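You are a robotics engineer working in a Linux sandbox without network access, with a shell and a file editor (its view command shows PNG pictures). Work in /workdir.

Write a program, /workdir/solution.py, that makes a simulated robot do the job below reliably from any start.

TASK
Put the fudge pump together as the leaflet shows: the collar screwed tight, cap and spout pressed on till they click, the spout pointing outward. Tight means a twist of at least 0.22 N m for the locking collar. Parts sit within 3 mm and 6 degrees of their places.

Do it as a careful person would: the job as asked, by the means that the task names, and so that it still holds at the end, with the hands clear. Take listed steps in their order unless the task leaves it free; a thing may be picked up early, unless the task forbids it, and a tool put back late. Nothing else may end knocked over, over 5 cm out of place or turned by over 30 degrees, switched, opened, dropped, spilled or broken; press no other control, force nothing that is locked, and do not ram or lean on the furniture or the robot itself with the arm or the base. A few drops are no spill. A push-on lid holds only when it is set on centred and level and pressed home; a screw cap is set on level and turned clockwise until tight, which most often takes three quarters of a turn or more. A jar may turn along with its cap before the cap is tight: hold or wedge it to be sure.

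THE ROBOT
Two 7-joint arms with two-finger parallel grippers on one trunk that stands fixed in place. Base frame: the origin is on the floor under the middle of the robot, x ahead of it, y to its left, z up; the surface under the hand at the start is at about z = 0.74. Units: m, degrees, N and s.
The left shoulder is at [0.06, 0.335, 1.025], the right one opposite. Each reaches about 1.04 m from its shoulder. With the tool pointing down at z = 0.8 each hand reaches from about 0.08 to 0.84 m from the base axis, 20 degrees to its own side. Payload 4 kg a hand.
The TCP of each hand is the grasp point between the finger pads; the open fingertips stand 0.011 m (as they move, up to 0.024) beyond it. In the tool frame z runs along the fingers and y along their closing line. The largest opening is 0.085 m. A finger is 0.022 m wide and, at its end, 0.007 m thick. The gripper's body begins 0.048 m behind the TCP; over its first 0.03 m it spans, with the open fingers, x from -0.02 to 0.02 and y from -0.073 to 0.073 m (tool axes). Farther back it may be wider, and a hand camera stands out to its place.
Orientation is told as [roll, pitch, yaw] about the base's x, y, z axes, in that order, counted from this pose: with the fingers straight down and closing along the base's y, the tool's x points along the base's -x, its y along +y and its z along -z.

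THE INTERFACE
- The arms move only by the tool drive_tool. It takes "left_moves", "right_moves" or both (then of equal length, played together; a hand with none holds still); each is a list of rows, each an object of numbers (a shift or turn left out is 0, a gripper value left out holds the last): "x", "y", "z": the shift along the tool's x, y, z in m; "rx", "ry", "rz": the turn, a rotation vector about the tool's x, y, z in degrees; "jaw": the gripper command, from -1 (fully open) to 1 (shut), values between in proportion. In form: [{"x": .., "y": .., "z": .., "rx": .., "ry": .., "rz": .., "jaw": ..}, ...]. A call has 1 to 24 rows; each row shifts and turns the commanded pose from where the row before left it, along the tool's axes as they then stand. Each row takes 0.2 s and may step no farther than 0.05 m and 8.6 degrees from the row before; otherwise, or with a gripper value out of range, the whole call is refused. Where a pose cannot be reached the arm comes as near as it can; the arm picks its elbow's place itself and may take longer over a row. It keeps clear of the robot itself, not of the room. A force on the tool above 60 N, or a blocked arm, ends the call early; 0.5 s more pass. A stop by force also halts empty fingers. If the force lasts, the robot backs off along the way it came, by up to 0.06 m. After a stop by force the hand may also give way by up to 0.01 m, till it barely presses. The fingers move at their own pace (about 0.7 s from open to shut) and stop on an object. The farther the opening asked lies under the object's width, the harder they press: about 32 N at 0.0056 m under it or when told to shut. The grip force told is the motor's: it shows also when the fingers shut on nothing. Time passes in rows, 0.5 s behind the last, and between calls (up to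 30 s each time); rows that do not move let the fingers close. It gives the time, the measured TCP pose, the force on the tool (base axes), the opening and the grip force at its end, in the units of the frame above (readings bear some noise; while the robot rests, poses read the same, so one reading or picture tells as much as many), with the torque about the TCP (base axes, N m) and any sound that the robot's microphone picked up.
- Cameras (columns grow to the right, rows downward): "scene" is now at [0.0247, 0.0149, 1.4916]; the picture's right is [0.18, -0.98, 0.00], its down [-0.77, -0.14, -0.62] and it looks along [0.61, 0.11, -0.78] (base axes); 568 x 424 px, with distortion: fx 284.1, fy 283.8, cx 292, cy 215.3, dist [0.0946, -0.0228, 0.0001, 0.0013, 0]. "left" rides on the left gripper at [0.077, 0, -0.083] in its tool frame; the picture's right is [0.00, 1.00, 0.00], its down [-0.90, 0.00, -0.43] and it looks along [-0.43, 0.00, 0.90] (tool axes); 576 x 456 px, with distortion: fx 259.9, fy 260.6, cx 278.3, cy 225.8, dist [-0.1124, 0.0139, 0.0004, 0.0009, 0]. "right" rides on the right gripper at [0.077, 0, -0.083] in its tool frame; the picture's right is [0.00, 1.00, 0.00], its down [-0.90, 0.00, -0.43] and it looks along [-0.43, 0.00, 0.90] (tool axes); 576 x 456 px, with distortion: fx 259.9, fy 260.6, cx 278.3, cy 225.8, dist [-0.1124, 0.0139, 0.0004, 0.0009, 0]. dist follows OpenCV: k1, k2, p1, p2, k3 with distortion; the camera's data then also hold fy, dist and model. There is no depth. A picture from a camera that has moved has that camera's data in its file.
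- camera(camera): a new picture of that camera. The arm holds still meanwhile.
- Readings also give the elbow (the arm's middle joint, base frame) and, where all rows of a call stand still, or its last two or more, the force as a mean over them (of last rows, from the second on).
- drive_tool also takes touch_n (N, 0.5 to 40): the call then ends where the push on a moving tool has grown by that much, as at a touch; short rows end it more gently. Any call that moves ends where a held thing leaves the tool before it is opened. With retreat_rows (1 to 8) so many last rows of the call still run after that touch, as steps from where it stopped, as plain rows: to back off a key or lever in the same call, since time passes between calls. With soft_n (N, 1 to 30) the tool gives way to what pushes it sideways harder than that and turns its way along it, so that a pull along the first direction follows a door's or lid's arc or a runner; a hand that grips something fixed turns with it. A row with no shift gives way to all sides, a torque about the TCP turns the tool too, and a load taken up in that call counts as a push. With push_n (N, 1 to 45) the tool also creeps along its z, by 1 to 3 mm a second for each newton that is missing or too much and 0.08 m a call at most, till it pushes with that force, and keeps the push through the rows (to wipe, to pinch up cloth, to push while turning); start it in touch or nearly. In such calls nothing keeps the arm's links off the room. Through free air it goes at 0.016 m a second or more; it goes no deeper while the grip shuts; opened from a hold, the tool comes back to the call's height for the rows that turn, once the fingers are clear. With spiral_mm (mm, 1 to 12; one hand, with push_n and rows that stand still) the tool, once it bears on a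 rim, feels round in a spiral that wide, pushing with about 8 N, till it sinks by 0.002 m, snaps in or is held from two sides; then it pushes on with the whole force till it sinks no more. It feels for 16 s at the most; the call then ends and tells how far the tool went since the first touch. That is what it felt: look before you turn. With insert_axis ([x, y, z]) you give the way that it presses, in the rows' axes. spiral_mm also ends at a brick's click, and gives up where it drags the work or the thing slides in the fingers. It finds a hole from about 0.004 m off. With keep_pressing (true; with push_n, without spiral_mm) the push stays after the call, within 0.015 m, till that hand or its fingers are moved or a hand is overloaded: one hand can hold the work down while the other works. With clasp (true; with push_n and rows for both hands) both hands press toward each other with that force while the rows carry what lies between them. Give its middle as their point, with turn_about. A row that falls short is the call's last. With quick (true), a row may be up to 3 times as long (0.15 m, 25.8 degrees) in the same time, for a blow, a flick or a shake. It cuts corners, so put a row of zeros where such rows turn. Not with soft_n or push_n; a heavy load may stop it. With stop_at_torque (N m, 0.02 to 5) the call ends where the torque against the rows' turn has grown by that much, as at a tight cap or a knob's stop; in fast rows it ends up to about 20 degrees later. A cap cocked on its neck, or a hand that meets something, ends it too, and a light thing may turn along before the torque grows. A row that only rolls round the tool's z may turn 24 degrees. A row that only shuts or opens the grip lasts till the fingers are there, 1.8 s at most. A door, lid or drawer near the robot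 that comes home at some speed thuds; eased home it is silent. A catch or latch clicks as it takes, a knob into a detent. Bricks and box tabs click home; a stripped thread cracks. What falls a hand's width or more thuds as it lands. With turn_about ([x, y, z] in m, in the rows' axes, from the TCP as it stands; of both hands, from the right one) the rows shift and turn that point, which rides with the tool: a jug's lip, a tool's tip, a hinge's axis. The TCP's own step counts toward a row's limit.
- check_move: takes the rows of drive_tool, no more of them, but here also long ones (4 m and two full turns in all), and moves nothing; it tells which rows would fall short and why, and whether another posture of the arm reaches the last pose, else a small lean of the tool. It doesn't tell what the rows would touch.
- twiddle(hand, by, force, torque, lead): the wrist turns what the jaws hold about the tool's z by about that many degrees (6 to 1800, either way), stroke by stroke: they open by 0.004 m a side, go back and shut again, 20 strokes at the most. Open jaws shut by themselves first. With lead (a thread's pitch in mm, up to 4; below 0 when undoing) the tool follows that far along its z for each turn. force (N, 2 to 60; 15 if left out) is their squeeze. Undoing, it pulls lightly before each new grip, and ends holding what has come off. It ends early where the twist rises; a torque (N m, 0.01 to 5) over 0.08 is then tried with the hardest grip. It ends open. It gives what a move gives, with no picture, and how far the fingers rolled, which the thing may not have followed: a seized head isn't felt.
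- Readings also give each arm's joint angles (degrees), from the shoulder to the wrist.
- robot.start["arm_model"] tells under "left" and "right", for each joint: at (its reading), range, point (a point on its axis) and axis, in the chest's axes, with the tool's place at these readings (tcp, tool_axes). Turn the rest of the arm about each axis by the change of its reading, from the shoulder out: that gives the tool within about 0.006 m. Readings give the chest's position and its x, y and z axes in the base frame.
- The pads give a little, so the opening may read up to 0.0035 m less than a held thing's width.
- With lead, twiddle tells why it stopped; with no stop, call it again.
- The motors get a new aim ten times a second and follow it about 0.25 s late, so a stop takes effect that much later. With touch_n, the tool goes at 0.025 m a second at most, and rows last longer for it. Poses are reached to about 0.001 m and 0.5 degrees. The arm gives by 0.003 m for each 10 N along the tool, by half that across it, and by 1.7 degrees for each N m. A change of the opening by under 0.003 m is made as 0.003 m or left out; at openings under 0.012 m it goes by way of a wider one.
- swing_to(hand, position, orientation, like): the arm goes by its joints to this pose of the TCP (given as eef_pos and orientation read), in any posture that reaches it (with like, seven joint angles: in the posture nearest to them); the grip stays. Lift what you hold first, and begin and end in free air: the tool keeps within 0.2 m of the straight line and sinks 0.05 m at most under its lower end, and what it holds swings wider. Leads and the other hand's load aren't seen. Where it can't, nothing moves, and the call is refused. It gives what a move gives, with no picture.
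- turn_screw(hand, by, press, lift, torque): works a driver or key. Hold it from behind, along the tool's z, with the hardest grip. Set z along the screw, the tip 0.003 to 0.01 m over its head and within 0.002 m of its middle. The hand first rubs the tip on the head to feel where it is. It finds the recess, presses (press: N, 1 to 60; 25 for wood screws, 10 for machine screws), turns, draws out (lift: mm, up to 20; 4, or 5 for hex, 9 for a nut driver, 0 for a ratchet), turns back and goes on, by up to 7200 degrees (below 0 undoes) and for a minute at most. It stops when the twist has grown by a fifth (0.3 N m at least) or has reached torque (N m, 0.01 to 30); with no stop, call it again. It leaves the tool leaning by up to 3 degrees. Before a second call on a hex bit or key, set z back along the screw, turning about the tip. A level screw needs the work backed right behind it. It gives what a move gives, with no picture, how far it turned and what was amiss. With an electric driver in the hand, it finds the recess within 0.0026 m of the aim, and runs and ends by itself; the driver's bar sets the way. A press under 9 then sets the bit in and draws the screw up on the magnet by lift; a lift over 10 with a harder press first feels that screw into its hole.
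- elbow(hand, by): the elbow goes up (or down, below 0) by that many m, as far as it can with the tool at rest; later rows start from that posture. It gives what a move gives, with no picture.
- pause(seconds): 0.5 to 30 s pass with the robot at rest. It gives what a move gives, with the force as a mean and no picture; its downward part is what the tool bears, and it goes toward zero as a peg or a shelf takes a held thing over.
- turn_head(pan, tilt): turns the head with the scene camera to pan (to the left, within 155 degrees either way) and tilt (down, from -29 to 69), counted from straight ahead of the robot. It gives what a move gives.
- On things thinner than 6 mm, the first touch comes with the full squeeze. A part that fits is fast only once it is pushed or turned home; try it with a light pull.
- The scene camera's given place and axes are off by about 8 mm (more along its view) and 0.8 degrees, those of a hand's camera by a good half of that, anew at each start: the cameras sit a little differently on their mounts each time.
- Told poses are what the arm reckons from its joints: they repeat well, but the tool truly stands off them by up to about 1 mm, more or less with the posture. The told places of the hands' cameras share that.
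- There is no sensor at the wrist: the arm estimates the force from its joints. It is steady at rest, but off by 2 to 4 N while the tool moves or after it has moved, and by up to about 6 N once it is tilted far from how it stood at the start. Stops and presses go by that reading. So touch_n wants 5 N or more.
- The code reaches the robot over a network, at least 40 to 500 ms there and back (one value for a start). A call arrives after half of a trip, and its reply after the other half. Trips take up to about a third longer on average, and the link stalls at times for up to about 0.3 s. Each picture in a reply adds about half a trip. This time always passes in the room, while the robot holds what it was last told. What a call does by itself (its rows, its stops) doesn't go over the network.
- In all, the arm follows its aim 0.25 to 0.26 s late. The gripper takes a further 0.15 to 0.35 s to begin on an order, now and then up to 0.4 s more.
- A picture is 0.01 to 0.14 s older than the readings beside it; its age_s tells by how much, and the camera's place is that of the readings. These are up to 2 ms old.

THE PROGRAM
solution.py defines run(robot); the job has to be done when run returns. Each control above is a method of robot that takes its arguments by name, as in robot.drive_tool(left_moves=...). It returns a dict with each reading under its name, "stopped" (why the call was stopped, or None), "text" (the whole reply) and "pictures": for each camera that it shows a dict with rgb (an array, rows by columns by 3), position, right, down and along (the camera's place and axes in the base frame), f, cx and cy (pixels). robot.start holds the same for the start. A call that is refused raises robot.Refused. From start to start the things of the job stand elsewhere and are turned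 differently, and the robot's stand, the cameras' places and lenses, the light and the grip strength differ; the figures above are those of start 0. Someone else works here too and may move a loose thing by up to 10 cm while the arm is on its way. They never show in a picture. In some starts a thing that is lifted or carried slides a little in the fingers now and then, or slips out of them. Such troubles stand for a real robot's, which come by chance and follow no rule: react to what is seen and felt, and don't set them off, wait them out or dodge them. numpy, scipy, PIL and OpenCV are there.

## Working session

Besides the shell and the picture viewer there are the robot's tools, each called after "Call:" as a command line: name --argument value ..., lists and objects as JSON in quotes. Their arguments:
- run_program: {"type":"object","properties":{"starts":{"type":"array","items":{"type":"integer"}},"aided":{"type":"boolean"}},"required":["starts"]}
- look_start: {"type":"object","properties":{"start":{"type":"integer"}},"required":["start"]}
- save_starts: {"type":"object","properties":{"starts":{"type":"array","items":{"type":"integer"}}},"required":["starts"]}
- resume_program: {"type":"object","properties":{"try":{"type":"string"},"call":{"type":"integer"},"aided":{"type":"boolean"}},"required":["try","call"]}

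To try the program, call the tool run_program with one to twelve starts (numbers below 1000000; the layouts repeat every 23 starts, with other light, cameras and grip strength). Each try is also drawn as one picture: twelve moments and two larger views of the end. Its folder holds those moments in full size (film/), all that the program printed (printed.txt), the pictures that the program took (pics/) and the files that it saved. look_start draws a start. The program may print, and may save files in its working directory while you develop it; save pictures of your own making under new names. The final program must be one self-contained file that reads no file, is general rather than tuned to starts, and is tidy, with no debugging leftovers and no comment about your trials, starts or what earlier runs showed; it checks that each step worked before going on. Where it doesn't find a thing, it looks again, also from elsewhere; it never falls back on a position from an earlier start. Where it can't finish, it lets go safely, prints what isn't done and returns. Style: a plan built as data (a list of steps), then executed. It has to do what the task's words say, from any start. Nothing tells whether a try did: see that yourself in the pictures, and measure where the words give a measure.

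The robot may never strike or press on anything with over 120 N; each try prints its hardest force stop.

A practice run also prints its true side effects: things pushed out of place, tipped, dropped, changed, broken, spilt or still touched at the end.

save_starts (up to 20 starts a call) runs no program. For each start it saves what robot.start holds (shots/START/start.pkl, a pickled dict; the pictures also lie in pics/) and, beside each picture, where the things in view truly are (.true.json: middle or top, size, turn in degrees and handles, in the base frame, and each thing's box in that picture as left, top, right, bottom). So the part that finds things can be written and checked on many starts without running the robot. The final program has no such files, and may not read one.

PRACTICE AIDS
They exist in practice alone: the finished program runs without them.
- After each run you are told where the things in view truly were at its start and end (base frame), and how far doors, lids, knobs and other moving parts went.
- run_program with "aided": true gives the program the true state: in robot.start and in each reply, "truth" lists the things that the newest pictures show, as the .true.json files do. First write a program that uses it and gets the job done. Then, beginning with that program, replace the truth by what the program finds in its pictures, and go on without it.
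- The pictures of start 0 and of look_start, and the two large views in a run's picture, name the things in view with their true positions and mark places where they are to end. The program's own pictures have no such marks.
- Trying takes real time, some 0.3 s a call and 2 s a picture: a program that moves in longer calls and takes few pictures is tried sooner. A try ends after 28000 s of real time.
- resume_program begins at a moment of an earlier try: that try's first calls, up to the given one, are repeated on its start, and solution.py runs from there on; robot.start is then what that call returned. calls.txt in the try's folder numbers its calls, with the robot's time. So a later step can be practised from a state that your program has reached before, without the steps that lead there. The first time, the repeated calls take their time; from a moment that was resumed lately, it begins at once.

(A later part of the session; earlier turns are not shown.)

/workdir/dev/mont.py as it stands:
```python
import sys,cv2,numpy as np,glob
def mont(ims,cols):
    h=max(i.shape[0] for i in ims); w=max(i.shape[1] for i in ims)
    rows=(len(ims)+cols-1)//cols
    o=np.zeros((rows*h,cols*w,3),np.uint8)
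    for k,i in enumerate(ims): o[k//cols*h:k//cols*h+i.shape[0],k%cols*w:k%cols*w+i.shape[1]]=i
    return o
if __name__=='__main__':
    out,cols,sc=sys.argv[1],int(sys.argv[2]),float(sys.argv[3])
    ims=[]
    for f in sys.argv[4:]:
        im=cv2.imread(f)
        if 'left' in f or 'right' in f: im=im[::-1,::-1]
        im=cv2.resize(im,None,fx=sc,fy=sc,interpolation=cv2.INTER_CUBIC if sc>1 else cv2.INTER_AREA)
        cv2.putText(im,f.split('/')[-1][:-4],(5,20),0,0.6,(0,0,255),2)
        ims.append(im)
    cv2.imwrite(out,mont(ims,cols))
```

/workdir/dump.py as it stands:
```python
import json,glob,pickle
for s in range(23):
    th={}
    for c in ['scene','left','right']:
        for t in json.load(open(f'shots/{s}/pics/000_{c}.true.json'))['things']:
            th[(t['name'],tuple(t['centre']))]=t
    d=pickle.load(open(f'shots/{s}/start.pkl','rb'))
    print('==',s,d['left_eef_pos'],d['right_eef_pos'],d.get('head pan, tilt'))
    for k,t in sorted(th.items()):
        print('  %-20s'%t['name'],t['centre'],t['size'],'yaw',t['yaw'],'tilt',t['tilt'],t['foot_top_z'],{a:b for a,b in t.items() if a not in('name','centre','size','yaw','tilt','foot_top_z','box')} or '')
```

```bash
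cd /workdir; python dump.py | cut -c1-150 | head -330; ls pics runs/003_start0/pics runs/004_start0/pics shots/0 shots/0/pics
```

```text
== 0 [0.5225, 0.1495, 1.0176] [0.4785, -0.2563, 1.0205] [10.4, 51.5]
  fudge pump leaflet   [0.928, 0.105, 0.873] [0.42, 0.193, 0.265] yaw -89.0 tilt 0 [0.74, 1.005] 
  large drying board   [0.599, 0.349, 0.751] [0.23, 0.17, 0.022] yaw -107.0 tilt 0 [0.74, 0.762] 
  large valve ball     [0.769, -0.34, 0.749] [0.018, 0.018, 0.018] yaw -157.0 tilt 0 [0.74, 0.758] 
  locking collar       [0.771, -0.016, 0.757] [0.054, 0.054, 0.034] yaw -35.0 tilt 0 [0.74, 0.774] 
  plunger cap          [0.63, -0.081, 0.764] [0.038, 0.038, 0.033] yaw -57.0 tilt 0 [0.748, 0.781] 
  portion ring         [0.509, -0.173, 0.747] [0.026, 0.026, 0.014] yaw 51.0 tilt 0 [0.74, 0.754] 
  portion ring         [0.579, -0.16, 0.755] [0.026, 0.026, 0.014] yaw 176.0 tilt 0 [0.748, 0.762] 
  pump body            [0.65, 0.088, 0.798] [0.116, 0.116, 0.116] yaw -90.0 tilt 0 [0.74, 0.856] 
  pump cover           [0.551, 0.448, 0.76] [0.14, 0.14, 0.019] yaw 18.0 tilt 9 [0.736, 0.785] 
  pump plunger         [0.555, 0.042, 0.799] [0.034, 0.034, 0.118] yaw 102.0 tilt 0 [0.74, 0.858] 
  pump spout           [0.761, -0.219, 0.751] [0.077, 0.029, 0.07] yaw 149.0 tilt 101 [0.73, 0.772] 
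  pump spring          [0.778, 0.07, 0.765] [0.034, 0.034, 0.05] yaw -88.0 tilt 0 [0.74, 0.79] 
  small drying board   [0.65, -0.145, 0.772] [0.22, 0.16, 0.064] yaw -90.0 tilt 0 [0.74, 0.804] 
  small valve ball     [0.756, -0.17, 0.747] [0.014, 0.014, 0.014] yaw -149.0 tilt 0 [0.74, 0.754] 
== 1 [0.5296, 0.2764, 1.0117] [0.4335, -0.1524, 1.0528] None
  large drying board   [0.675, 0.365, 0.751] [0.23, 0.17, 0.022] yaw -87.0 tilt 0 [0.74, 0.762] 
  large valve ball     [0.598, -0.004, 0.749] [0.018, 0.018, 0.018] yaw -172.0 tilt 0 [0.74, 0.758] 
  locking collar       [0.781, -0.238, 0.757] [0.054, 0.054, 0.034] yaw -122.0 tilt 0 [0.74, 0.774] 
  plunger cap          [0.626, -0.175, 0.764] [0.038, 0.038, 0.033] yaw 12.0 tilt 0 [0.748, 0.781] 
  portion ring         [0.532, 0.154, 0.747] [0.026, 0.026, 0.014] yaw -98.0 tilt 0 [0.74, 0.754] 
  portion ring         [0.79, 0.049, 0.747] [0.026, 0.026, 0.014] yaw 40.0 tilt 0 [0.74, 0.754] 
  pump body            [0.65, 0.088, 0.798] [0.116, 0.116, 0.116] yaw -90.0 tilt 0 [0.74, 0.856] 
  pump cover           [0.651, 0.436, 0.765] [0.14, 0.14, 0.019] yaw 161.0 tilt 0 [0.756, 0.775] 
  pump plunger         [0.535, 0.259, 0.799] [0.034, 0.034, 0.118] yaw 71.0 tilt 0 [0.74, 0.858] 
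  pump spout           [0.52, -0.084, 0.751] [0.077, 0.029, 0.07] yaw -13.0 tilt 101 [0.73, 0.772] 
  pump spring          [0.779, -0.032, 0.765] [0.034, 0.034, 0.05] yaw -163.0 tilt 0 [0.74, 0.79] 
  small drying board   [0.65, -0.145, 0.772] [0.22, 0.16, 0.064] yaw -90.0 tilt 0 [0.74, 0.804] 
  small valve ball     [0.503, -0.018, 0.747] [0.014, 0.014, 0.014] yaw -33.0 tilt 0 [0.74, 0.754] 
== 2 [0.5195, 0.1596, 1.0188] [0.4814, -0.2525, 1.0549] [6.4, 50.2]
  large drying board   [0.681, 0.331, 0.751] [0.23, 0.17, 0.022] yaw -74.0 tilt 0 [0.74, 0.762] 
  large valve ball     [0.704, -0.198, 0.757] [0.018, 0.018, 0.018] yaw 36.0 tilt 0 [0.748, 0.766] 
  locking collar       [0.525, -0.113, 0.757] [0.054, 0.054, 0.034] yaw 176.0 tilt 0 [0.74, 0.774] 
  plunger cap          [0.488, -0.185, 0.757] [0.038, 0.038, 0.033] yaw -177.0 tilt 0 [0.74, 0.773] 
  portion ring         [0.706, -0.249, 0.755] [0.026, 0.026, 0.014] yaw 35.0 tilt 0 [0.748, 0.762] 
  portion ring         [0.788, 0.01, 0.747] [0.026, 0.026, 0.014] yaw 33.0 tilt 0 [0.74, 0.754] 
  pump body            [0.65, 0.038, 0.798] [0.116, 0.116, 0.116] yaw -90.0 tilt 0 [0.74, 0.856] 
  pump cover           [0.626, 0.395, 0.764] [0.14, 0.14, 0.019] yaw -116.0 tilt 7 [0.743, 0.784] 
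  pump plunger         [0.758, 0.138, 0.799] [0.034, 0.034, 0.118] yaw 176.0 tilt 0 [0.74, 0.858] 
  pump spout           [0.664, -0.115, 0.761] [0.077, 0.029, 0.07] yaw 106.0 tilt 92 [0.744, 0.778] 
  pump spring          [0.485, 0.072, 0.765] [0.034, 0.034, 0.05] yaw -61.0 tilt 0 [0.74, 0.79] 
  small drying board   [0.678, -0.187, 0.772] [0.22, 0.16, 0.064] yaw -81.0 tilt 0 [0.74, 0.804] 
  small valve ball     [0.659, 0.124, 0.747] [0.014, 0.014, 0.014] yaw -76.0 tilt 0 [0.74, 0.754] 
== 3 [0.5308, 0.1177, 1.0223] [0.4733, -0.2664, 1.0366] None
  large drying board   [0.701, 0.233, 0.751] [0.23, 0.17, 0.022] yaw -83.0 tilt 0 [0.74, 0.762] 
  large valve ball     [0.645, -0.209, 0.757] [0.018, 0.018, 0.018] yaw -80.0 tilt 0 [0.748, 0.766] 
  locking collar       [0.402, -0.076, 0.757] [0.054, 0.054, 0.034] yaw -73.0 tilt 0 [0.74, 0.774] 
  plunger cap          [0.749, 0.048, 0.757] [0.038, 0.038, 0.033] yaw 23.0 tilt 0 [0.74, 0.773] 
  portion ring         [0.499, -0.289, 0.747] [0.026, 0.026, 0.014] yaw 75.0 tilt 0 [0.74, 0.754] 
  portion ring         [0.614, -0.387, 0.747] [0.026, 0.026, 0.014] yaw 85.0 tilt 0 [0.74, 0.754] 
  pump body            [0.65, -0.012, 0.798] [0.116, 0.116, 0.116] yaw -90.0 tilt 0 [0.74, 0.856] 
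  pump cover           [0.764, 0.302, 0.761] [0.14, 0.14, 0.019] yaw 94.0 tilt 9 [0.74, 0.782] 
  pump plunger         [0.485, 0.069, 0.799] [0.034, 0.034, 0.118] yaw 144.0 tilt 0 [0.74, 0.858] 
  pump spout           [0.51, -0.082, 0.751] [0.077, 0.029, 0.07] yaw -150.0 tilt 101 [0.73, 0.772] 
  pump spring          [0.444, 0.216, 0.765] [0.034, 0.034, 0.05] yaw 106.0 tilt 0 [0.74, 0.79] 
  small drying board   [0.65, -0.245, 0.772] [0.22, 0.16, 0.064] yaw -90.0 tilt 0 [0.74, 0.804] 
  small valve ball     [0.763, -0.151, 0.747] [0.014, 0.014, 0.014] yaw 2.0 tilt 0 [0.74, 0.754] 
== 4 [0.4301, 0.1642, 1.0809] [0.5012, -0.2107, 1.0379] None
  large drying board   [0.565, 0.303, 0.751] [0.23, 0.17, 0.022] yaw -105.0 tilt 0 [0.74, 0.762] 
  large valve ball     [0.476, -0.07, 0.749] [0.018, 0.018, 0.018] yaw -161.0 tilt 0 [0.74, 0.758] 
  locking collar       [0.797, -0.181, 0.757] [0.054, 0.054, 0.034] yaw 16.0 tilt 0 [0.74, 0.774] 
  plunger cap          [0.754, -0.033, 0.757] [0.038, 0.038, 0.033] yaw 30.0 tilt 0 [0.74, 0.773] 
  portion ring         [0.447, 0.018, 0.747] [0.026, 0.026, 0.014] yaw 86.0 tilt 0 [0.74, 0.754] 
  portion ring         [0.519, 0.046, 0.747] [0.026, 0.026, 0.014] yaw 64.0 tilt 0 [0.74, 0.754] 
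  pump body            [0.65, 0.038, 0.798] [0.116, 0.116, 0.116] yaw -90.0 tilt 0 [0.74, 0.856] 
  pump cover           [0.572, 0.446, 0.758] [0.14, 0.14, 0.019] yaw 115.0 tilt 7 [0.736, 0.78] 
  pump plunger         [0.47, 0.259, 0.807] [0.034, 0.034, 0.118] yaw -121.0 tilt 0 [0.748, 0.866] 
  pump spout           [0.755, -0.31, 0.756] [0.077, 0.029, 0.07] yaw -160.0 tilt 103 [0.725, 0.787] 
  pump spring          [0.537, 0.135, 0.756] [0.034, 0.034, 0.05] yaw 164.0 tilt 90 [0.732, 0.78] 
  small drying board   [0.65, -0.195, 0.772] [0.22, 0.16, 0.064] yaw -90.0 tilt 0 [0.74, 0.804] 
  small valve ball     [0.709, -0.239, 0.755] [0.014, 0.014, 0.014] yaw 106.0 tilt 0 [0.748, 0.762] 
== 5 [0.446, 0.1121, 1.0906] [0.4434, -0.3143, 1.0728] None
  large valve ball     [0.713, -0.294, 0.749] [0.018, 0.018, 0.018] yaw 3.0 tilt 0 [0.74, 0.758] 
  locking collar       [0.783, 0.021, 0.757] [0.054, 0.054, 0.034] yaw -10.0 tilt 0 [0.74, 0.774] 
  plunger cap          [0.559, -0.301, 0.757] [0.038, 0.038, 0.033] yaw 58.0 tilt 0 [0.74, 0.773] 
  portion ring         [0.768, -0.184, 0.747] [0.026, 0.026, 0.014] yaw -147.0 tilt 0 [0.74, 0.754] 
  portion ring         [0.865, -0.189, 0.747] [0.026, 0.026, 0.014] yaw 141.0 tilt 0 [0.74, 0.754] 
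  pump body            [0.65, 0.088, 0.798] [0.116, 0.116, 0.116] yaw -90.0 tilt 0 [0.74, 0.856] 
  pump cover           [0.727, 0.421, 0.763] [0.14, 0.14, 0.019] yaw 167.0 tilt 11 [0.74, 0.785] 
  pump plunger         [0.61, 0.309, 0.807] [0.034, 0.034, 0.118] yaw -160.0 tilt 0 [0.748, 0.866] 
  pump spout           [0.506, -0.214, 0.751] [0.077, 0.029, 0.07] yaw -175.0 tilt 101 [0.73, 0.772] 
  pump spring          [0.55, 0.364, 0.765] [0.034, 0.034, 0.05] yaw -72.0 tilt 0 [0.74, 0.79] 
  small drying board   [0.65, -0.145, 0.772] [0.22, 0.16, 0.064] yaw -90.0 tilt 0 [0.74, 0.804] 
  small valve ball     [0.678, -0.269, 0.747] [0.014, 0.014, 0.014] yaw -32.0 tilt 0 [0.74, 0.754] 
== 6 [0.374, 0.0414, 1.0352] [0.4761, -0.3674, 1.0968] [0.8, 49.5]
  large valve ball     [0.652, -0.291, 0.757] [0.018, 0.018, 0.018] yaw 115.0 tilt 0 [0.748, 0.766] 
  locking collar       [0.85, -0.195, 0.757] [0.054, 0.054, 0.034] yaw 5.0 tilt 0 [0.74, 0.774] 
  plunger cap          [0.608, -0.343, 0.757] [0.038, 0.038, 0.033] yaw -88.0 tilt 0 [0.74, 0.773] 
  portion ring         [0.559, -0.105, 0.747] [0.026, 0.026, 0.014] yaw -167.0 tilt 0 [0.74, 0.754] 
  portion ring         [0.612, -0.132, 0.752] [0.026, 0.026, 0.014] yaw -112.0 tilt 27 [0.738, 0.766] 
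  pump body            [0.7, 0.038, 0.798] [0.116, 0.116, 0.116] yaw -90.0 tilt 0 [0.74, 0.856] 
  pump cover           [0.607, 0.347, 0.758] [0.14, 0.14, 0.019] yaw 104.0 tilt 7 [0.739, 0.777] 
  pump plunger         [0.604, 0.014, 0.799] [0.034, 0.034, 0.118] yaw 25.0 tilt 0 [0.74, 0.858] 
  pump spout           [0.705, -0.262, 0.759] [0.077, 0.029, 0.07] yaw -55.0 tilt 101 [0.738, 0.78] 
  pump spring          [0.828, 0.132, 0.765] [0.034, 0.034, 0.05] yaw 79.0 tilt 0 [0.74, 0.79] 
  small valve ball     [0.657, -0.244, 0.755] [0.014, 0.014, 0.014] yaw 23.0 tilt 0 [0.748, 0.762] 
== 7 [0.5002, 0.2123, 1.014] [0.4384, -0.139, 1.0807] [3.5, 48.4]
  large drying board   [0.733, 0.32, 0.751] [0.23, 0.17, 0.022] yaw -84.0 tilt 0 [0.74, 0.762] 
  large valve ball     [0.577, 0.116, 0.749] [0.018, 0.018, 0.018] yaw -134.0 tilt 0 [0.74, 0.758] 
  locking collar       [0.802, -0.028, 0.761] [0.054, 0.054, 0.034] yaw -150.0 tilt 10 [0.738, 0.784] 
  plunger cap          [0.586, -0.244, 0.757] [0.038, 0.038, 0.033] yaw -52.0 tilt 0 [0.74, 0.773] 
  portion ring         [0.548, -0.111, 0.747] [0.026, 0.026, 0.014] yaw -110.0 tilt 0 [0.74, 0.754] 
  portion ring         [0.572, -0.062, 0.747] [0.026, 0.026, 0.014] yaw -19.0 tilt 0 [0.74, 0.754] 
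  pump body            [0.7, 0.088, 0.798] [0.116, 0.116, 0.116] yaw -90.0 tilt 0 [0.74, 0.856] 
  pump cover           [0.784, 0.396, 0.762] [0.14, 0.14, 0.019] yaw -89.0 tilt 10 [0.74, 0.785] 
  pump plunger         [0.569, 0.29, 0.799] [0.034, 0.034, 0.118] yaw -130.0 tilt 0 [0.74, 0.858] 
  pump spout           [0.783, -0.28, 0.755] [0.077, 0.029, 0.07] yaw -83.0 tilt 100 [0.727, 0.782] 
  pump spring          [0.595, 0.05, 0.765] [0.034, 0.034, 0.05] yaw -42.0 tilt 0 [0.74, 0.79] 
  small drying board   [0.722, -0.153, 0.772] [0.22, 0.16, 0.064] yaw -92.0 tilt 0 [0.74, 0.804] 
  small valve ball     [0.742, -0.167, 0.755] [0.014, 0.014, 0.014] yaw -116.0 tilt 160 [0.745, 0.765] 
== 8 [0.4347, 0.1506, 1.1047] [0.4891, -0.2383, 1.0105] [-3.4, 54.4]
  large drying board   [0.602, 0.26, 0.751] [0.23, 0.17, 0.022] yaw -111.0 tilt 0 [0.74, 0.762] 
  large valve ball     [0.555, 0.078, 0.749] [0.018, 0.018, 0.018] yaw -144.0 tilt 0 [0.74, 0.758] 
  locking collar       [0.767, -0.065, 0.757] [0.054, 0.054, 0.034] yaw 122.0 tilt 0 [0.74, 0.774] 
  plunger cap          [0.539, -0.429, 0.757] [0.038, 0.038, 0.033] yaw 178.0 tilt 0 [0.74, 0.773] 
  portion ring         [0.497, -0.06, 0.747] [0.026, 0.026, 0.014] yaw 144.0 tilt 0 [0.74, 0.754] 
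  portion ring         [0.549, -0.041, 0.747] [0.026, 0.026, 0.014] yaw 162.0 tilt 0 [0.74, 0.754] 
  pump body            [0.65, -0.012, 0.798] [0.116, 0.116, 0.116] yaw -90.0 tilt 0 [0.74, 0.856] 
  pump cover           [0.614, 0.289, 0.765] [0.14, 0.14, 0.019] yaw 72.0 tilt 0 [0.756, 0.775] 
  pump plunger         [0.415, 0.229, 0.752] [0.034, 0.034, 0.118] yaw -105.0 tilt 96 [0.722, 0.783] 
  pump spout           [0.75, -0.332, 0.754] [0.077, 0.029, 0.07] yaw -75.0 tilt 91 [0.739, 0.769] 
  pump spring          [0.501, 0.028, 0.765] [0.034, 0.034, 0.05] yaw -72.0 tilt 0 [0.74, 0.79] 
  small drying board   [0.65, -0.245, 0.772] [0.22, 0.16, 0.064] yaw -90.0 tilt 0 [0.74, 0.804] 
  small valve ball     [0.598, 0.077, 0.747] [0.014, 0.014, 0.014] yaw 149.0 tilt 0 [0.74, 0.754] 
== 9 [0.4696, 0.273, 1.0153] [0.4518, -0.086, 1.0866] None
  large drying board   [0.692, 0.395, 0.751] [0.23, 0.17, 0.022] yaw -86.0 tilt 0 [0.74, 0.762] 
  large valve ball     [0.721, 0.034, 0.749] [0.018, 0.018, 0.018] yaw -164.0 tilt 0 [0.74, 0.758] 
  locking collar       [0.581, -0.3, 0.757] [0.054, 0.054, 0.034] yaw 64.0 tilt 0 [0.74, 0.774] 
  plunger cap          [0.513, 0.001, 0.764] [0.038, 0.038, 0.033] yaw -82.0 tilt 0 [0.748, 0.781] 
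  portion ring         [0.508, -0.092, 0.755] [0.026, 0.026, 0.014] yaw 21.0 tilt 0 [0.748, 0.762] 
  portion ring         [0.51, 0.119, 0.747] [0.026, 0.026, 0.014] yaw 153.0 tilt 0 [0.74, 0.754] 
  pump body            [0.65, 0.138, 0.798] [0.116, 0.116, 0.116] yaw -90.0 tilt 0 [0.74, 0.856] 
  pump cover           [0.694, 0.47, 0.765] [0.14, 0.14, 0.019] yaw -1.0 tilt 0 [0.756, 0.775] 
  pump plunger         [0.719, 0.289, 0.807] [0.034, 0.034, 0.118] yaw 39.0 tilt 0 [0.748, 0.866] 
  pump spout           [0.62, -0.156, 0.754] [0.077, 0.029, 0.07] yaw 120.0 tilt 103 [0.727, 0.78] 
  pump spring          [0.527, 0.268, 0.765] [0.034, 0.034, 0.05] yaw -34.0 tilt 0 [0.74, 0.79] 
  small drying board   [0.526, -0.07, 0.772] [0.22, 0.16, 0.064] yaw -80.0 tilt 0 [0.74, 0.804] 
  small valve ball     [0.546, 0.172, 0.747] [0.014, 0.014, 0.014] yaw -151.0 tilt 0 [0.74, 0.754] 
== 10 [0.518, 0.1644, 1.0148] [0.4218, -0.1835, 1.1008] None
  fudge pump leaflet   [0.927, 0.182, 0.873] [0.42, 0.193, 0.265] yaw -97.0 tilt 0 [0.74, 1.005] 
  large drying board   [0.612, 0.312, 0.751] [0.23, 0.17, 0.022] yaw -89.0 tilt 0 [0.74, 0.762] 
  large valve ball     [0.776, -0.057, 0.749] [0.018, 0.018, 0.018] yaw 104.0 tilt 0 [0.74, 0.758] 
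  locking collar       [0.831, -0.094, 0.757] [0.054, 0.054, 0.034] yaw -2.0 tilt 0 [0.74, 0.774] 
  plunger cap          [0.466, -0.213, 0.757] [0.038, 0.038, 0.033] yaw -44.0 tilt 0 [0.74, 0.773] 
  portion ring         [0.462, -0.292, 0.747] [0.026, 0.026, 0.014] yaw 159.0 tilt 0 [0.74, 0.754] 
  portion ring         [0.486, -0.009, 0.747] [0.026, 0.026, 0.014] yaw -165.0 tilt 0 [0.74, 0.754] 
  pump body            [0.65, 0.088, 0.798] [0.116, 0.116, 0.116] yaw -90.0 tilt 0 [0.74, 0.856] 
  pump cover           [0.508, 0.358, 0.758] [0.14, 0.14, 0.019] yaw -46.0 tilt 7 [0.737, 0.779] 
  pump plunger         [0.571, 0.101, 0.752] [0.034, 0.034, 0.118] yaw 180.0 tilt 96 [0.725, 0.779] 
  pump spout           [0.75, -0.248, 0.756] [0.077, 0.029, 0.07] yaw 12.0 tilt 112 [0.729, 0.782] 
  pump spring          [0.753, 0.192, 0.765] [0.034, 0.034, 0.05] yaw 167.0 tilt 0 [0.74, 0.79] 
  small drying board   [0.65, -0.145, 0.772] [0.22, 0.16, 0.064] yaw -90.0 tilt 0 [0.74, 0.804] 
  small valve ball     [0.545, -0.017, 0.747] [0.014, 0.014, 0.014] yaw 81.0 tilt 0 [0.74, 0.754] 
== 11 [0.537, 0.0795, 1.003] [0.4615, -0.4234, 1.089] [-8.1, 51.7]
  fudge pump leaflet   [0.916, -0.096, 0.873] [0.42, 0.193, 0.265] yaw -82.0 tilt 0 [0.74, 1.005] 
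  large drying board   [0.645, 0.184, 0.751] [0.23, 0.17, 0.022] yaw -91.0 tilt 0 [0.74, 0.762] 
< truncated lines 157-183 >
...alve ball     [0.587, -0.405, 0.747] [0.014, 0.014, 0.014] yaw -132.0 tilt 0 [0.74, 0.754] 
== 13 [0.4252, 0.1749, 1.084] [0.5045, -0.2016, 1.0077] [4.6, 51.1]
  large drying board   [0.664, 0.295, 0.751] [0.23, 0.17, 0.022] yaw -93.0 tilt 0 [0.74, 0.762] 
  large valve ball     [0.581, -0.249, 0.757] [0.018, 0.018, 0.018] yaw 0.0 tilt 0 [0.748, 0.766] 
  locking collar       [0.776, -0.146, 0.757] [0.054, 0.054, 0.034] yaw 5.0 tilt 0 [0.74, 0.774] 
  plunger cap          [0.483, -0.084, 0.757] [0.038, 0.038, 0.033] yaw -129.0 tilt 0 [0.74, 0.773] 
  portion ring         [0.508, 0.091, 0.747] [0.026, 0.026, 0.014] yaw 120.0 tilt 0 [0.74, 0.754] 
  portion ring         [0.772, -0.219, 0.747] [0.026, 0.026, 0.014] yaw -74.0 tilt 0 [0.74, 0.754] 
  pump body            [0.65, 0.038, 0.798] [0.116, 0.116, 0.116] yaw -90.0 tilt 0 [0.74, 0.856] 
  pump cover           [0.751, 0.382, 0.759] [0.14, 0.14, 0.019] yaw -118.0 tilt 8 [0.736, 0.783] 
  pump plunger         [0.443, 0.231, 0.799] [0.034, 0.034, 0.118] yaw -123.0 tilt 0 [0.74, 0.858] 
  pump spout           [0.726, -0.266, 0.752] [0.077, 0.029, 0.07] yaw -67.0 tilt 87 [0.728, 0.775] 
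  pump spring          [0.633, 0.138, 0.765] [0.034, 0.034, 0.05] yaw -67.0 tilt 0 [0.74, 0.79] 
  small drying board   [0.637, -0.167, 0.772] [0.22, 0.16, 0.064] yaw -86.0 tilt 0 [0.74, 0.804] 
== 14 [0.497, 0.2183, 1.0158] [0.4966, -0.2206, 1.0006] None
  large drying board   [0.596, 0.363, 0.751] [0.23, 0.17, 0.022] yaw -110.0 tilt 0 [0.74, 0.762] 
  large valve ball     [0.493, 0.011, 0.749] [0.018, 0.018, 0.018] yaw -101.0 tilt 0 [0.74, 0.758] 
  locking collar       [0.625, -0.026, 0.763] [0.054, 0.054, 0.034] yaw -126.0 tilt 15 [0.737, 0.789] 
  plunger cap          [0.661, -0.153, 0.764] [0.038, 0.038, 0.033] yaw -136.0 tilt 0 [0.748, 0.781] 
  portion ring         [0.497, -0.099, 0.747] [0.026, 0.026, 0.014] yaw -16.0 tilt 0 [0.74, 0.754] 
  portion ring         [0.76, -0.321, 0.747] [0.026, 0.026, 0.014] yaw -145.0 tilt 0 [0.74, 0.754] 
  pump body            [0.65, 0.088, 0.798] [0.116, 0.116, 0.116] yaw -90.0 tilt 0 [0.74, 0.856] 
  pump cover           [0.601, 0.425, 0.765] [0.14, 0.14, 0.019] yaw -57.0 tilt 0 [0.756, 0.775] 
  pump plunger         [0.537, 0.103, 0.799] [0.034, 0.034, 0.118] yaw 9.0 tilt 0 [0.74, 0.858] 
  pump spout           [0.799, -0.201, 0.751] [0.077, 0.029, 0.07] yaw 49.0 tilt 101 [0.73, 0.772] 
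  pump spring          [0.759, 0.235, 0.765] [0.034, 0.034, 0.05] yaw -8.0 tilt 0 [0.74, 0.79] 
  small drying board   [0.65, -0.145, 0.772] [0.22, 0.16, 0.064] yaw -90.0 tilt 0 [0.74, 0.804] 
  small valve ball     [0.723, -0.003, 0.747] [0.014, 0.014, 0.014] yaw 133.0 tilt 0 [0.74, 0.754] 
== 15 [0.441, 0.1304, 1.0761] [0.4223, -0.1825, 1.093] [9.3, 47.8]
  large valve ball     [0.475, -0.089, 0.749] [0.018, 0.018, 0.018] yaw 134.0 tilt 0 [0.74, 0.758] 
  locking collar       [0.682, -0.228, 0.765] [0.054, 0.054, 0.034] yaw -168.0 tilt 0 [0.748, 0.782] 
  plunger cap          [0.585, -0.134, 0.757] [0.038, 0.038, 0.033] yaw 56.0 tilt 0 [0.74, 0.773] 
  portion ring         [0.695, -0.138, 0.755] [0.026, 0.026, 0.014] yaw 159.0 tilt 0 [0.748, 0.762] 
  portion ring         [0.802, -0.261, 0.753] [0.026, 0.026, 0.014] yaw 44.0 tilt 33 [0.737, 0.769] 
  pump body            [0.7, 0.038, 0.798] [0.116, 0.116, 0.116] yaw -90.0 tilt 0 [0.74, 0.856] 
  pump cover           [0.668, 0.449, 0.759] [0.14, 0.14, 0.019] yaw 63.0 tilt 8 [0.736, 0.781] 
  pump plunger         [0.556, 0.194, 0.799] [0.034, 0.034, 0.118] yaw 168.0 tilt 0 [0.74, 0.858] 
  pump spout           [0.58, -0.036, 0.751] [0.077, 0.029, 0.07] yaw -174.0 tilt 101 [0.73, 0.772] 
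  pump spring          [0.815, 0.056, 0.765] [0.034, 0.034, 0.05] yaw 172.0 tilt 0 [0.74, 0.79] 
  small valve ball     [0.558, 0.03, 0.747] [0.014, 0.014, 0.014] yaw -89.0 tilt 0 [0.74, 0.754] 
== 16 [0.4537, 0.0751, 1.0969] [0.4635, -0.284, 1.0752] [5.5, 51.1]
  large valve ball     [0.669, -0.248, 0.757] [0.018, 0.018, 0.018] yaw 136.0 tilt 35 [0.742, 0.772] 
  locking collar       [0.717, -0.375, 0.757] [0.054, 0.054, 0.034] yaw -170.0 tilt 0 [0.74, 0.774] 
  plunger cap          [0.813, -0.238, 0.757] [0.038, 0.038, 0.033] yaw 121.0 tilt 0 [0.74, 0.773] 
  portion ring         [0.605, -0.312, 0.752] [0.026, 0.026, 0.014] yaw 121.0 tilt 27 [0.738, 0.766] 
  portion ring         [0.646, -0.129, 0.755] [0.026, 0.026, 0.014] yaw -119.0 tilt 0 [0.748, 0.762] 
  pump body            [0.65, 0.038, 0.798] [0.116, 0.116, 0.116] yaw -90.0 tilt 0 [0.74, 0.856] 
  pump cover           [0.726, 0.407, 0.763] [0.14, 0.14, 0.019] yaw -10.0 tilt 8 [0.744, 0.783] 
  pump plunger         [0.461, 0.197, 0.799] [0.034, 0.034, 0.118] yaw -130.0 tilt 0 [0.74, 0.858] 
  pump spout           [0.511, -0.108, 0.751] [0.077, 0.029, 0.07] yaw -93.0 tilt 101 [0.73, 0.772] 
  pump spring          [0.801, 0.211, 0.756] [0.034, 0.034, 0.05] yaw 57.0 tilt 90 [0.732, 0.78] 
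  small drying board   [0.65, -0.195, 0.772] [0.22, 0.16, 0.064] yaw -90.0 tilt 0 [0.74, 0.804] 
  small valve ball     [0.618, -0.361, 0.747] [0.014, 0.014, 0.014] yaw 28.0 tilt 0 [0.74, 0.754] 
== 17 [0.5117, 0.1827, 1.0447] [0.4859, -0.2438, 1.0149] [3.4, 48.0]
  large drying board   [0.563, 0.31, 0.751] [0.23, 0.17, 0.022] yaw -104.0 tilt 0 [0.74, 0.762] 
  large valve ball     [0.553, -0.356, 0.749] [0.018, 0.018, 0.018] yaw 107.0 tilt 0 [0.74, 0.758] 
  locking collar       [0.769, 0.006, 0.757] [0.054, 0.054, 0.034] yaw 173.0 tilt 0 [0.74, 0.774] 
  plunger cap          [0.896, -0.179, 0.757] [0.038, 0.038, 0.033] yaw 95.0 tilt 0 [0.74, 0.773] 
  portion ring         [0.528, 0.018, 0.747] [0.026, 0.026, 0.014] yaw 89.0 tilt 0 [0.74, 0.754] 
  portion ring         [0.562, -0.263, 0.752] [0.026, 0.026, 0.014] yaw -45.0 tilt 30 [0.737, 0.768] 
  pump body            [0.65, 0.088, 0.798] [0.116, 0.116, 0.116] yaw -90.0 tilt 0 [0.74, 0.856] 
  pump cover           [0.551, 0.411, 0.762] [0.14, 0.14, 0.019] yaw 2.0 tilt 9 [0.74, 0.783] 
  pump plunger         [0.551, 0.118, 0.799] [0.034, 0.034, 0.118] yaw 8.0 tilt 0 [0.74, 0.858] 
  pump spout           [0.675, -0.308, 0.752] [0.077, 0.029, 0.07] yaw 124.0 tilt 102 [0.728, 0.777] 
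  pump spring          [0.751, 0.184, 0.765] [0.034, 0.034, 0.05] yaw 92.0 tilt 0 [0.74, 0.79] 
  small drying board   [0.64, -0.161, 0.772] [0.22, 0.16, 0.064] yaw -86.0 tilt 0 [0.74, 0.804] 
  small valve ball     [0.67, -0.077, 0.761] [0.014, 0.014, 0.014] yaw -63.0 tilt 0 [0.754, 0.768] 
== 18 [0.453, 0.0793, 1.0771] [0.4254, -0.3385, 1.0778] [-2.3, 51.0]
  large drying board   [0.592, 0.214, 0.751] [0.23, 0.17, 0.022] yaw -73.0 tilt 0 [0.74, 0.762] 
  large valve ball     [0.768, -0.424, 0.749] [0.018, 0.018, 0.018] yaw -36.0 tilt 0 [0.74, 0.758] 
  locking collar       [0.78, 0.032, 0.757] [0.054, 0.054, 0.034] yaw 70.0 tilt 0 [0.74, 0.774] 
  plunger cap          [0.505, -0.073, 0.757] [0.038, 0.038, 0.033] yaw -99.0 tilt 0 [0.74, 0.773] 
  portion ring         [0.494, -0.185, 0.747] [0.026, 0.026, 0.014] yaw 44.0 tilt 0 [0.74, 0.754] 
  portion ring         [0.619, -0.207, 0.755] [0.026, 0.026, 0.014] yaw -149.0 tilt 0 [0.748, 0.762] 
  pump body            [0.65, -0.062, 0.798] [0.116, 0.116, 0.116] yaw -90.0 tilt 0 [0.74, 0.856] 
  pump cover           [0.514, 0.308, 0.761] [0.14, 0.14, 0.019] yaw -139.0 tilt 9 [0.737, 0.784] 
  pump plunger         [0.782, -0.113, 0.799] [0.034, 0.034, 0.118] yaw -33.0 tilt 0 [0.74, 0.858] 
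  pump spout           [0.649, -0.454, 0.751] [0.077, 0.029, 0.07] yaw -151.0 tilt 101 [0.73, 0.772] 
  pump spring          [0.574, 0.043, 0.765] [0.034, 0.034, 0.05] yaw 17.0 tilt 0 [0.74, 0.79] 
  small drying board   [0.634, -0.3, 0.772] [0.22, 0.16, 0.064] yaw -93.0 tilt 0 [0.74, 0.804] 
  small valve ball     [0.628, -0.376, 0.755] [0.014, 0.014, 0.014] yaw -119.0 tilt 0 [0.748, 0.762] 
== 19 [0.4836, 0.248, 1.0154] [0.4126, -0.203, 1.1062] None
  large drying board   [0.65, 0.285, 0.751] [0.23, 0.17, 0.022] yaw -90.0 tilt 0 [0.74, 0.762] 
  large valve ball     [0.747, 0.111, 0.749] [0.018, 0.018, 0.018] yaw -143.0 tilt 0 [0.74, 0.758] 
  locking collar       [0.752, 0.037, 0.757] [0.054, 0.054, 0.034] yaw 11.0 tilt 0 [0.74, 0.774] 
  plunger cap          [0.446, 0.048, 0.757] [0.038, 0.038, 0.033] yaw 125.0 tilt 0 [0.74, 0.773] 
  portion ring         [0.481, -0.252, 0.747] [0.026, 0.026, 0.014] yaw 15.0 tilt 0 [0.74, 0.754] 
  portion ring         [0.806, -0.169, 0.747] [0.026, 0.026, 0.014] yaw -54.0 tilt 0 [0.74, 0.754] 
  pump body            [0.65, 0.038, 0.798] [0.116, 0.116, 0.116] yaw -90.0 tilt 0 [0.74, 0.856] 
  pump cover           [0.579, 0.365, 0.761] [0.14, 0.14, 0.019] yaw 0.0 tilt 9 [0.739, 0.782] 
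  pump plunger         [0.526, 0.162, 0.799] [0.034, 0.034, 0.118] yaw -114.0 tilt 0 [0.74, 0.858] 
  pump spout           [0.669, -0.36, 0.751] [0.077, 0.029, 0.07] yaw -138.0 tilt 101 [0.73, 0.772] 
  pump spring          [0.755, 0.197, 0.765] [0.034, 0.034, 0.05] yaw -119.0 tilt 0 [0.74, 0.79] 
  small drying board   [0.65, -0.195, 0.772] [0.22, 0.16, 0.064] yaw -90.0 tilt 0 [0.74, 0.804] 
  small valve ball     [0.535, -0.011, 0.747] [0.014, 0.014, 0.014] yaw -146.0 tilt 0 [0.74, 0.754] 
== 20 [0.4528, 0.0759, 1.0885] [0.4702, -0.2719, 1.0677] None
  large drying board   [0.543, 0.192, 0.751] [0.23, 0.17, 0.022] yaw -79.0 tilt 0 [0.74, 0.762] 
  large valve ball     [0.698, -0.199, 0.757] [0.018, 0.018, 0.018] yaw 165.0 tilt 0 [0.748, 0.766] 
  locking collar       [0.52, -0.453, 0.757] [0.054, 0.054, 0.034] yaw -94.0 tilt 0 [0.74, 0.774] 
  plunger cap          [0.765, -0.009, 0.757] [0.038, 0.038, 0.033] yaw 18.0 tilt 0 [0.74, 0.773] 
  portion ring         [0.538, -0.093, 0.747] [0.026, 0.026, 0.014] yaw 28.0 tilt 0 [0.74, 0.754] 
  portion ring         [0.697, -0.354, 0.755] [0.026, 0.026, 0.014] yaw -68.0 tilt 0 [0.748, 0.762] 
  pump body            [0.65, -0.062, 0.798] [0.116, 0.116, 0.116] yaw -90.0 tilt 0 [0.74, 0.856] 
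  pump cover           [0.544, 0.288, 0.763] [0.14, 0.14, 0.019] yaw -11.0 tilt 11 [0.736, 0.791] 
  pump plunger         [0.552, -0.018, 0.799] [0.034, 0.034, 0.118] yaw -169.0 tilt 0 [0.74, 0.858] 
  pump spout           [0.613, -0.256, 0.755] [0.077, 0.029, 0.07] yaw 164.0 tilt 91 [0.73, 0.78] 
  pump spring          [0.689, 0.084, 0.765] [0.034, 0.034, 0.05] yaw 14.0 tilt 0 [0.74, 0.79] 
  small drying board   [0.703, -0.309, 0.772] [0.22, 0.16, 0.064] yaw -87.0 tilt 0 [0.74, 0.804] 
  small valve ball     [0.676, -0.455, 0.747] [0.014, 0.014, 0.014] yaw -155.0 tilt 0 [0.74, 0.754] 
== 21 [0.4847, 0.2452, 1.0078] [0.4253, -0.1754, 1.0617] None
  large drying board   [0.677, 0.439, 0.751] [0.23, 0.17, 0.022] yaw -87.0 tilt 0 [0.74, 0.762] 
  large valve ball     [0.635, -0.094, 0.757] [0.018, 0.018, 0.018] yaw 155.0 tilt 0 [0.748, 0.766] 
  locking collar       [0.48, -0.234, 0.757] [0.054, 0.054, 0.034] yaw -156.0 tilt 0 [0.74, 0.774] 
  plunger cap          [0.848, -0.066, 0.757] [0.038, 0.038, 0.033] yaw -99.0 tilt 0 [0.74, 0.773] 
  portion ring         [0.62, 0.05, 0.755] [0.026, 0.026, 0.014] yaw 1.0 tilt 0 [0.748, 0.762] 
  portion ring         [0.755, -0.154, 0.747] [0.026, 0.026, 0.014] yaw -36.0 tilt 0 [0.74, 0.754] 
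  pump body            [0.65, 0.188, 0.798] [0.116, 0.116, 0.116] yaw -90.0 tilt 0 [0.74, 0.856] 
  pump cover           [0.725, 0.546, 0.761] [0.14, 0.14, 0.019] yaw -140.0 tilt 10 [0.736, 0.786] 
  pump plunger         [0.55, 0.133, 0.799] [0.034, 0.034, 0.118] yaw 115.0 tilt 0 [0.74, 0.858] 
  pump spout           [0.734, -0.042, 0.755] [0.077, 0.029, 0.07] yaw 79.0 tilt 110 [0.729, 0.781] 
  pump spring          [0.408, 0.293, 0.765] [0.034, 0.034, 0.05] yaw 51.0 tilt 0 [0.74, 0.79] 
  small drying board   [0.628, -0.05, 0.772] [0.22, 0.16, 0.064] yaw -90.0 tilt 0 [0.74, 0.804] 
  small valve ball     [0.633, 0.09, 0.747] [0.014, 0.014, 0.014] yaw 100.0 tilt 0 [0.74, 0.754] 
== 22 [0.4445, 0.1166, 1.1032] [0.4184, -0.1911, 1.0702] [0.0, 58.5]
  large valve ball     [0.585, 0.094, 0.749] [0.018, 0.018, 0.018] yaw 9.0 tilt 0 [0.74, 0.758] 
  locking collar       [0.697, -0.357, 0.762] [0.054, 0.054, 0.034] yaw 139.0 tilt 11 [0.738, 0.785] 
  plunger cap          [0.504, -0.07, 0.757] [0.038, 0.038, 0.033] yaw -116.0 tilt 0 [0.74, 0.773] 
  portion ring         [0.493, -0.147, 0.747] [0.026, 0.026, 0.014] yaw 172.0 tilt 0 [0.74, 0.754] 
  portion ring         [0.68, -0.191, 0.755] [0.026, 0.026, 0.014] yaw -109.0 tilt 0 [0.748, 0.762] 
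  pump body            [0.65, -0.012, 0.798] [0.116, 0.116, 0.116] yaw -90.0 tilt 0 [0.74, 0.856] 
  pump cover           [0.644, 0.353, 0.761] [0.14, 0.14, 0.019] yaw -106.0 tilt 10 [0.736, 0.787] 
  pump plunger         [0.493, 0.103, 0.799] [0.034, 0.034, 0.118] yaw -162.0 tilt 0 [0.74, 0.858] 
  pump spout           [0.779, -0.034, 0.751] [0.077, 0.029, 0.07] yaw -121.0 tilt 101 [0.73, 0.772] 
  pump spring          [0.464, -0.006, 0.765] [0.034, 0.034, 0.05] yaw -109.0 tilt 0 [0.74, 0.79] 
  small drying board   [0.684, -0.227, 0.772] [0.22, 0.16, 0.064] yaw -92.0 tilt 0 [0.74, 0.804] 
  small valve ball     [0.58, -0.392, 0.747] [0.014, 0.014, 0.014] yaw -87.0 tilt 0 [0.74, 0.754] 
pics:
a.png
b.png

runs/003_start0/pics:
000_left.json
000_left.png
000_right.json
000_right.png
000_scene.json
000_scene.png
002_left.json
002_left.png
006_left.json
006_left.png
008_left.json
008_left.png
010_left.json
010_left.png
013_left.json
013_left.png
015_left.json
015_left.png
018_left.json
018_left.png
020_left.json
020_left.png
022_left.json
022_left.png
025_left.json
025_left.png
027_left.json
027_left.png
030_left.json
030_left.png
032_left.json
032_left.png

runs/004_start0/pics:
000_left.json
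000_left.png
000_right.json
000_right.png
000_scene.json
000_scene.png
006_left.json
006_left.png
008_left.json
008_left.png
011_left.json
011_left.png
013_left.json
013_left.png
015_left.json
015_left.png
018_left.json
018_left.png
020_left.json
020_left.png
022_left.json
022_left.png
025_left.json
025_left.png
027_left.json
027_left.png
032_left.json
032_left.png
034_left.json
034_left.png
037_left.json
037_left.png
039_left.json
039_left.png
042_left.json
042_left.png
044_left.json
044_left.png
049_left.json
049_left.png
051_left.json
051_left.png
054_left.json
054_left.png
059_left.json
059_left.png
061_left.json
061_left.png
069_right.json
069_right.png
071_right.json
071_right.png
074_right.json
074_right.png
078_right.json
078_right.png
081_right.json
081_right.png
083_right.json
083_right.png
086_right.json
086_right.png
088_right.json
088_right.png
093_right.json
093_right.png
095_right.json
095_right.png
097_right.json
097_right.png
102_right.json
102_right.png
105_right.json
105_right.png
107_right.json
107_right.png
110_right.json
110_right.png
112_right.json
112_right.png
117_right.json
117_right.png
122_right.json
122_right.png

shots/0:
pics
start.pkl

shots/0/pics:
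000_left.json
000_left.png
000_left.true.json
000_right.json
000_right.png
000_right.true.json
000_scene.json
000_scene.png
000_scene.true.json
```

View /workdir/start0/pics/000_scene.png

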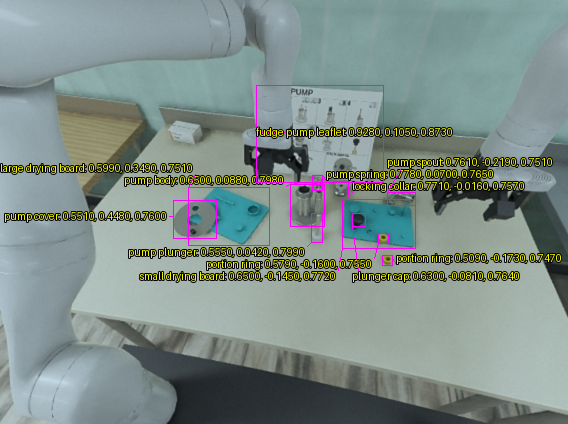

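```bash
cd /workdir; python dev/mont.py pics/a.png 3 1 runs/004_start0/pics/{006_left,011_left,015_left,022_left,034_left,042_left,051_left,071_right,083_right,095_right,105_right,112_right}.png; python dev/mont.py pics/b.png 2 1.6 runs/003_start0/pics/{015,020,025,030}_left.png
```

```text
(no output)
```

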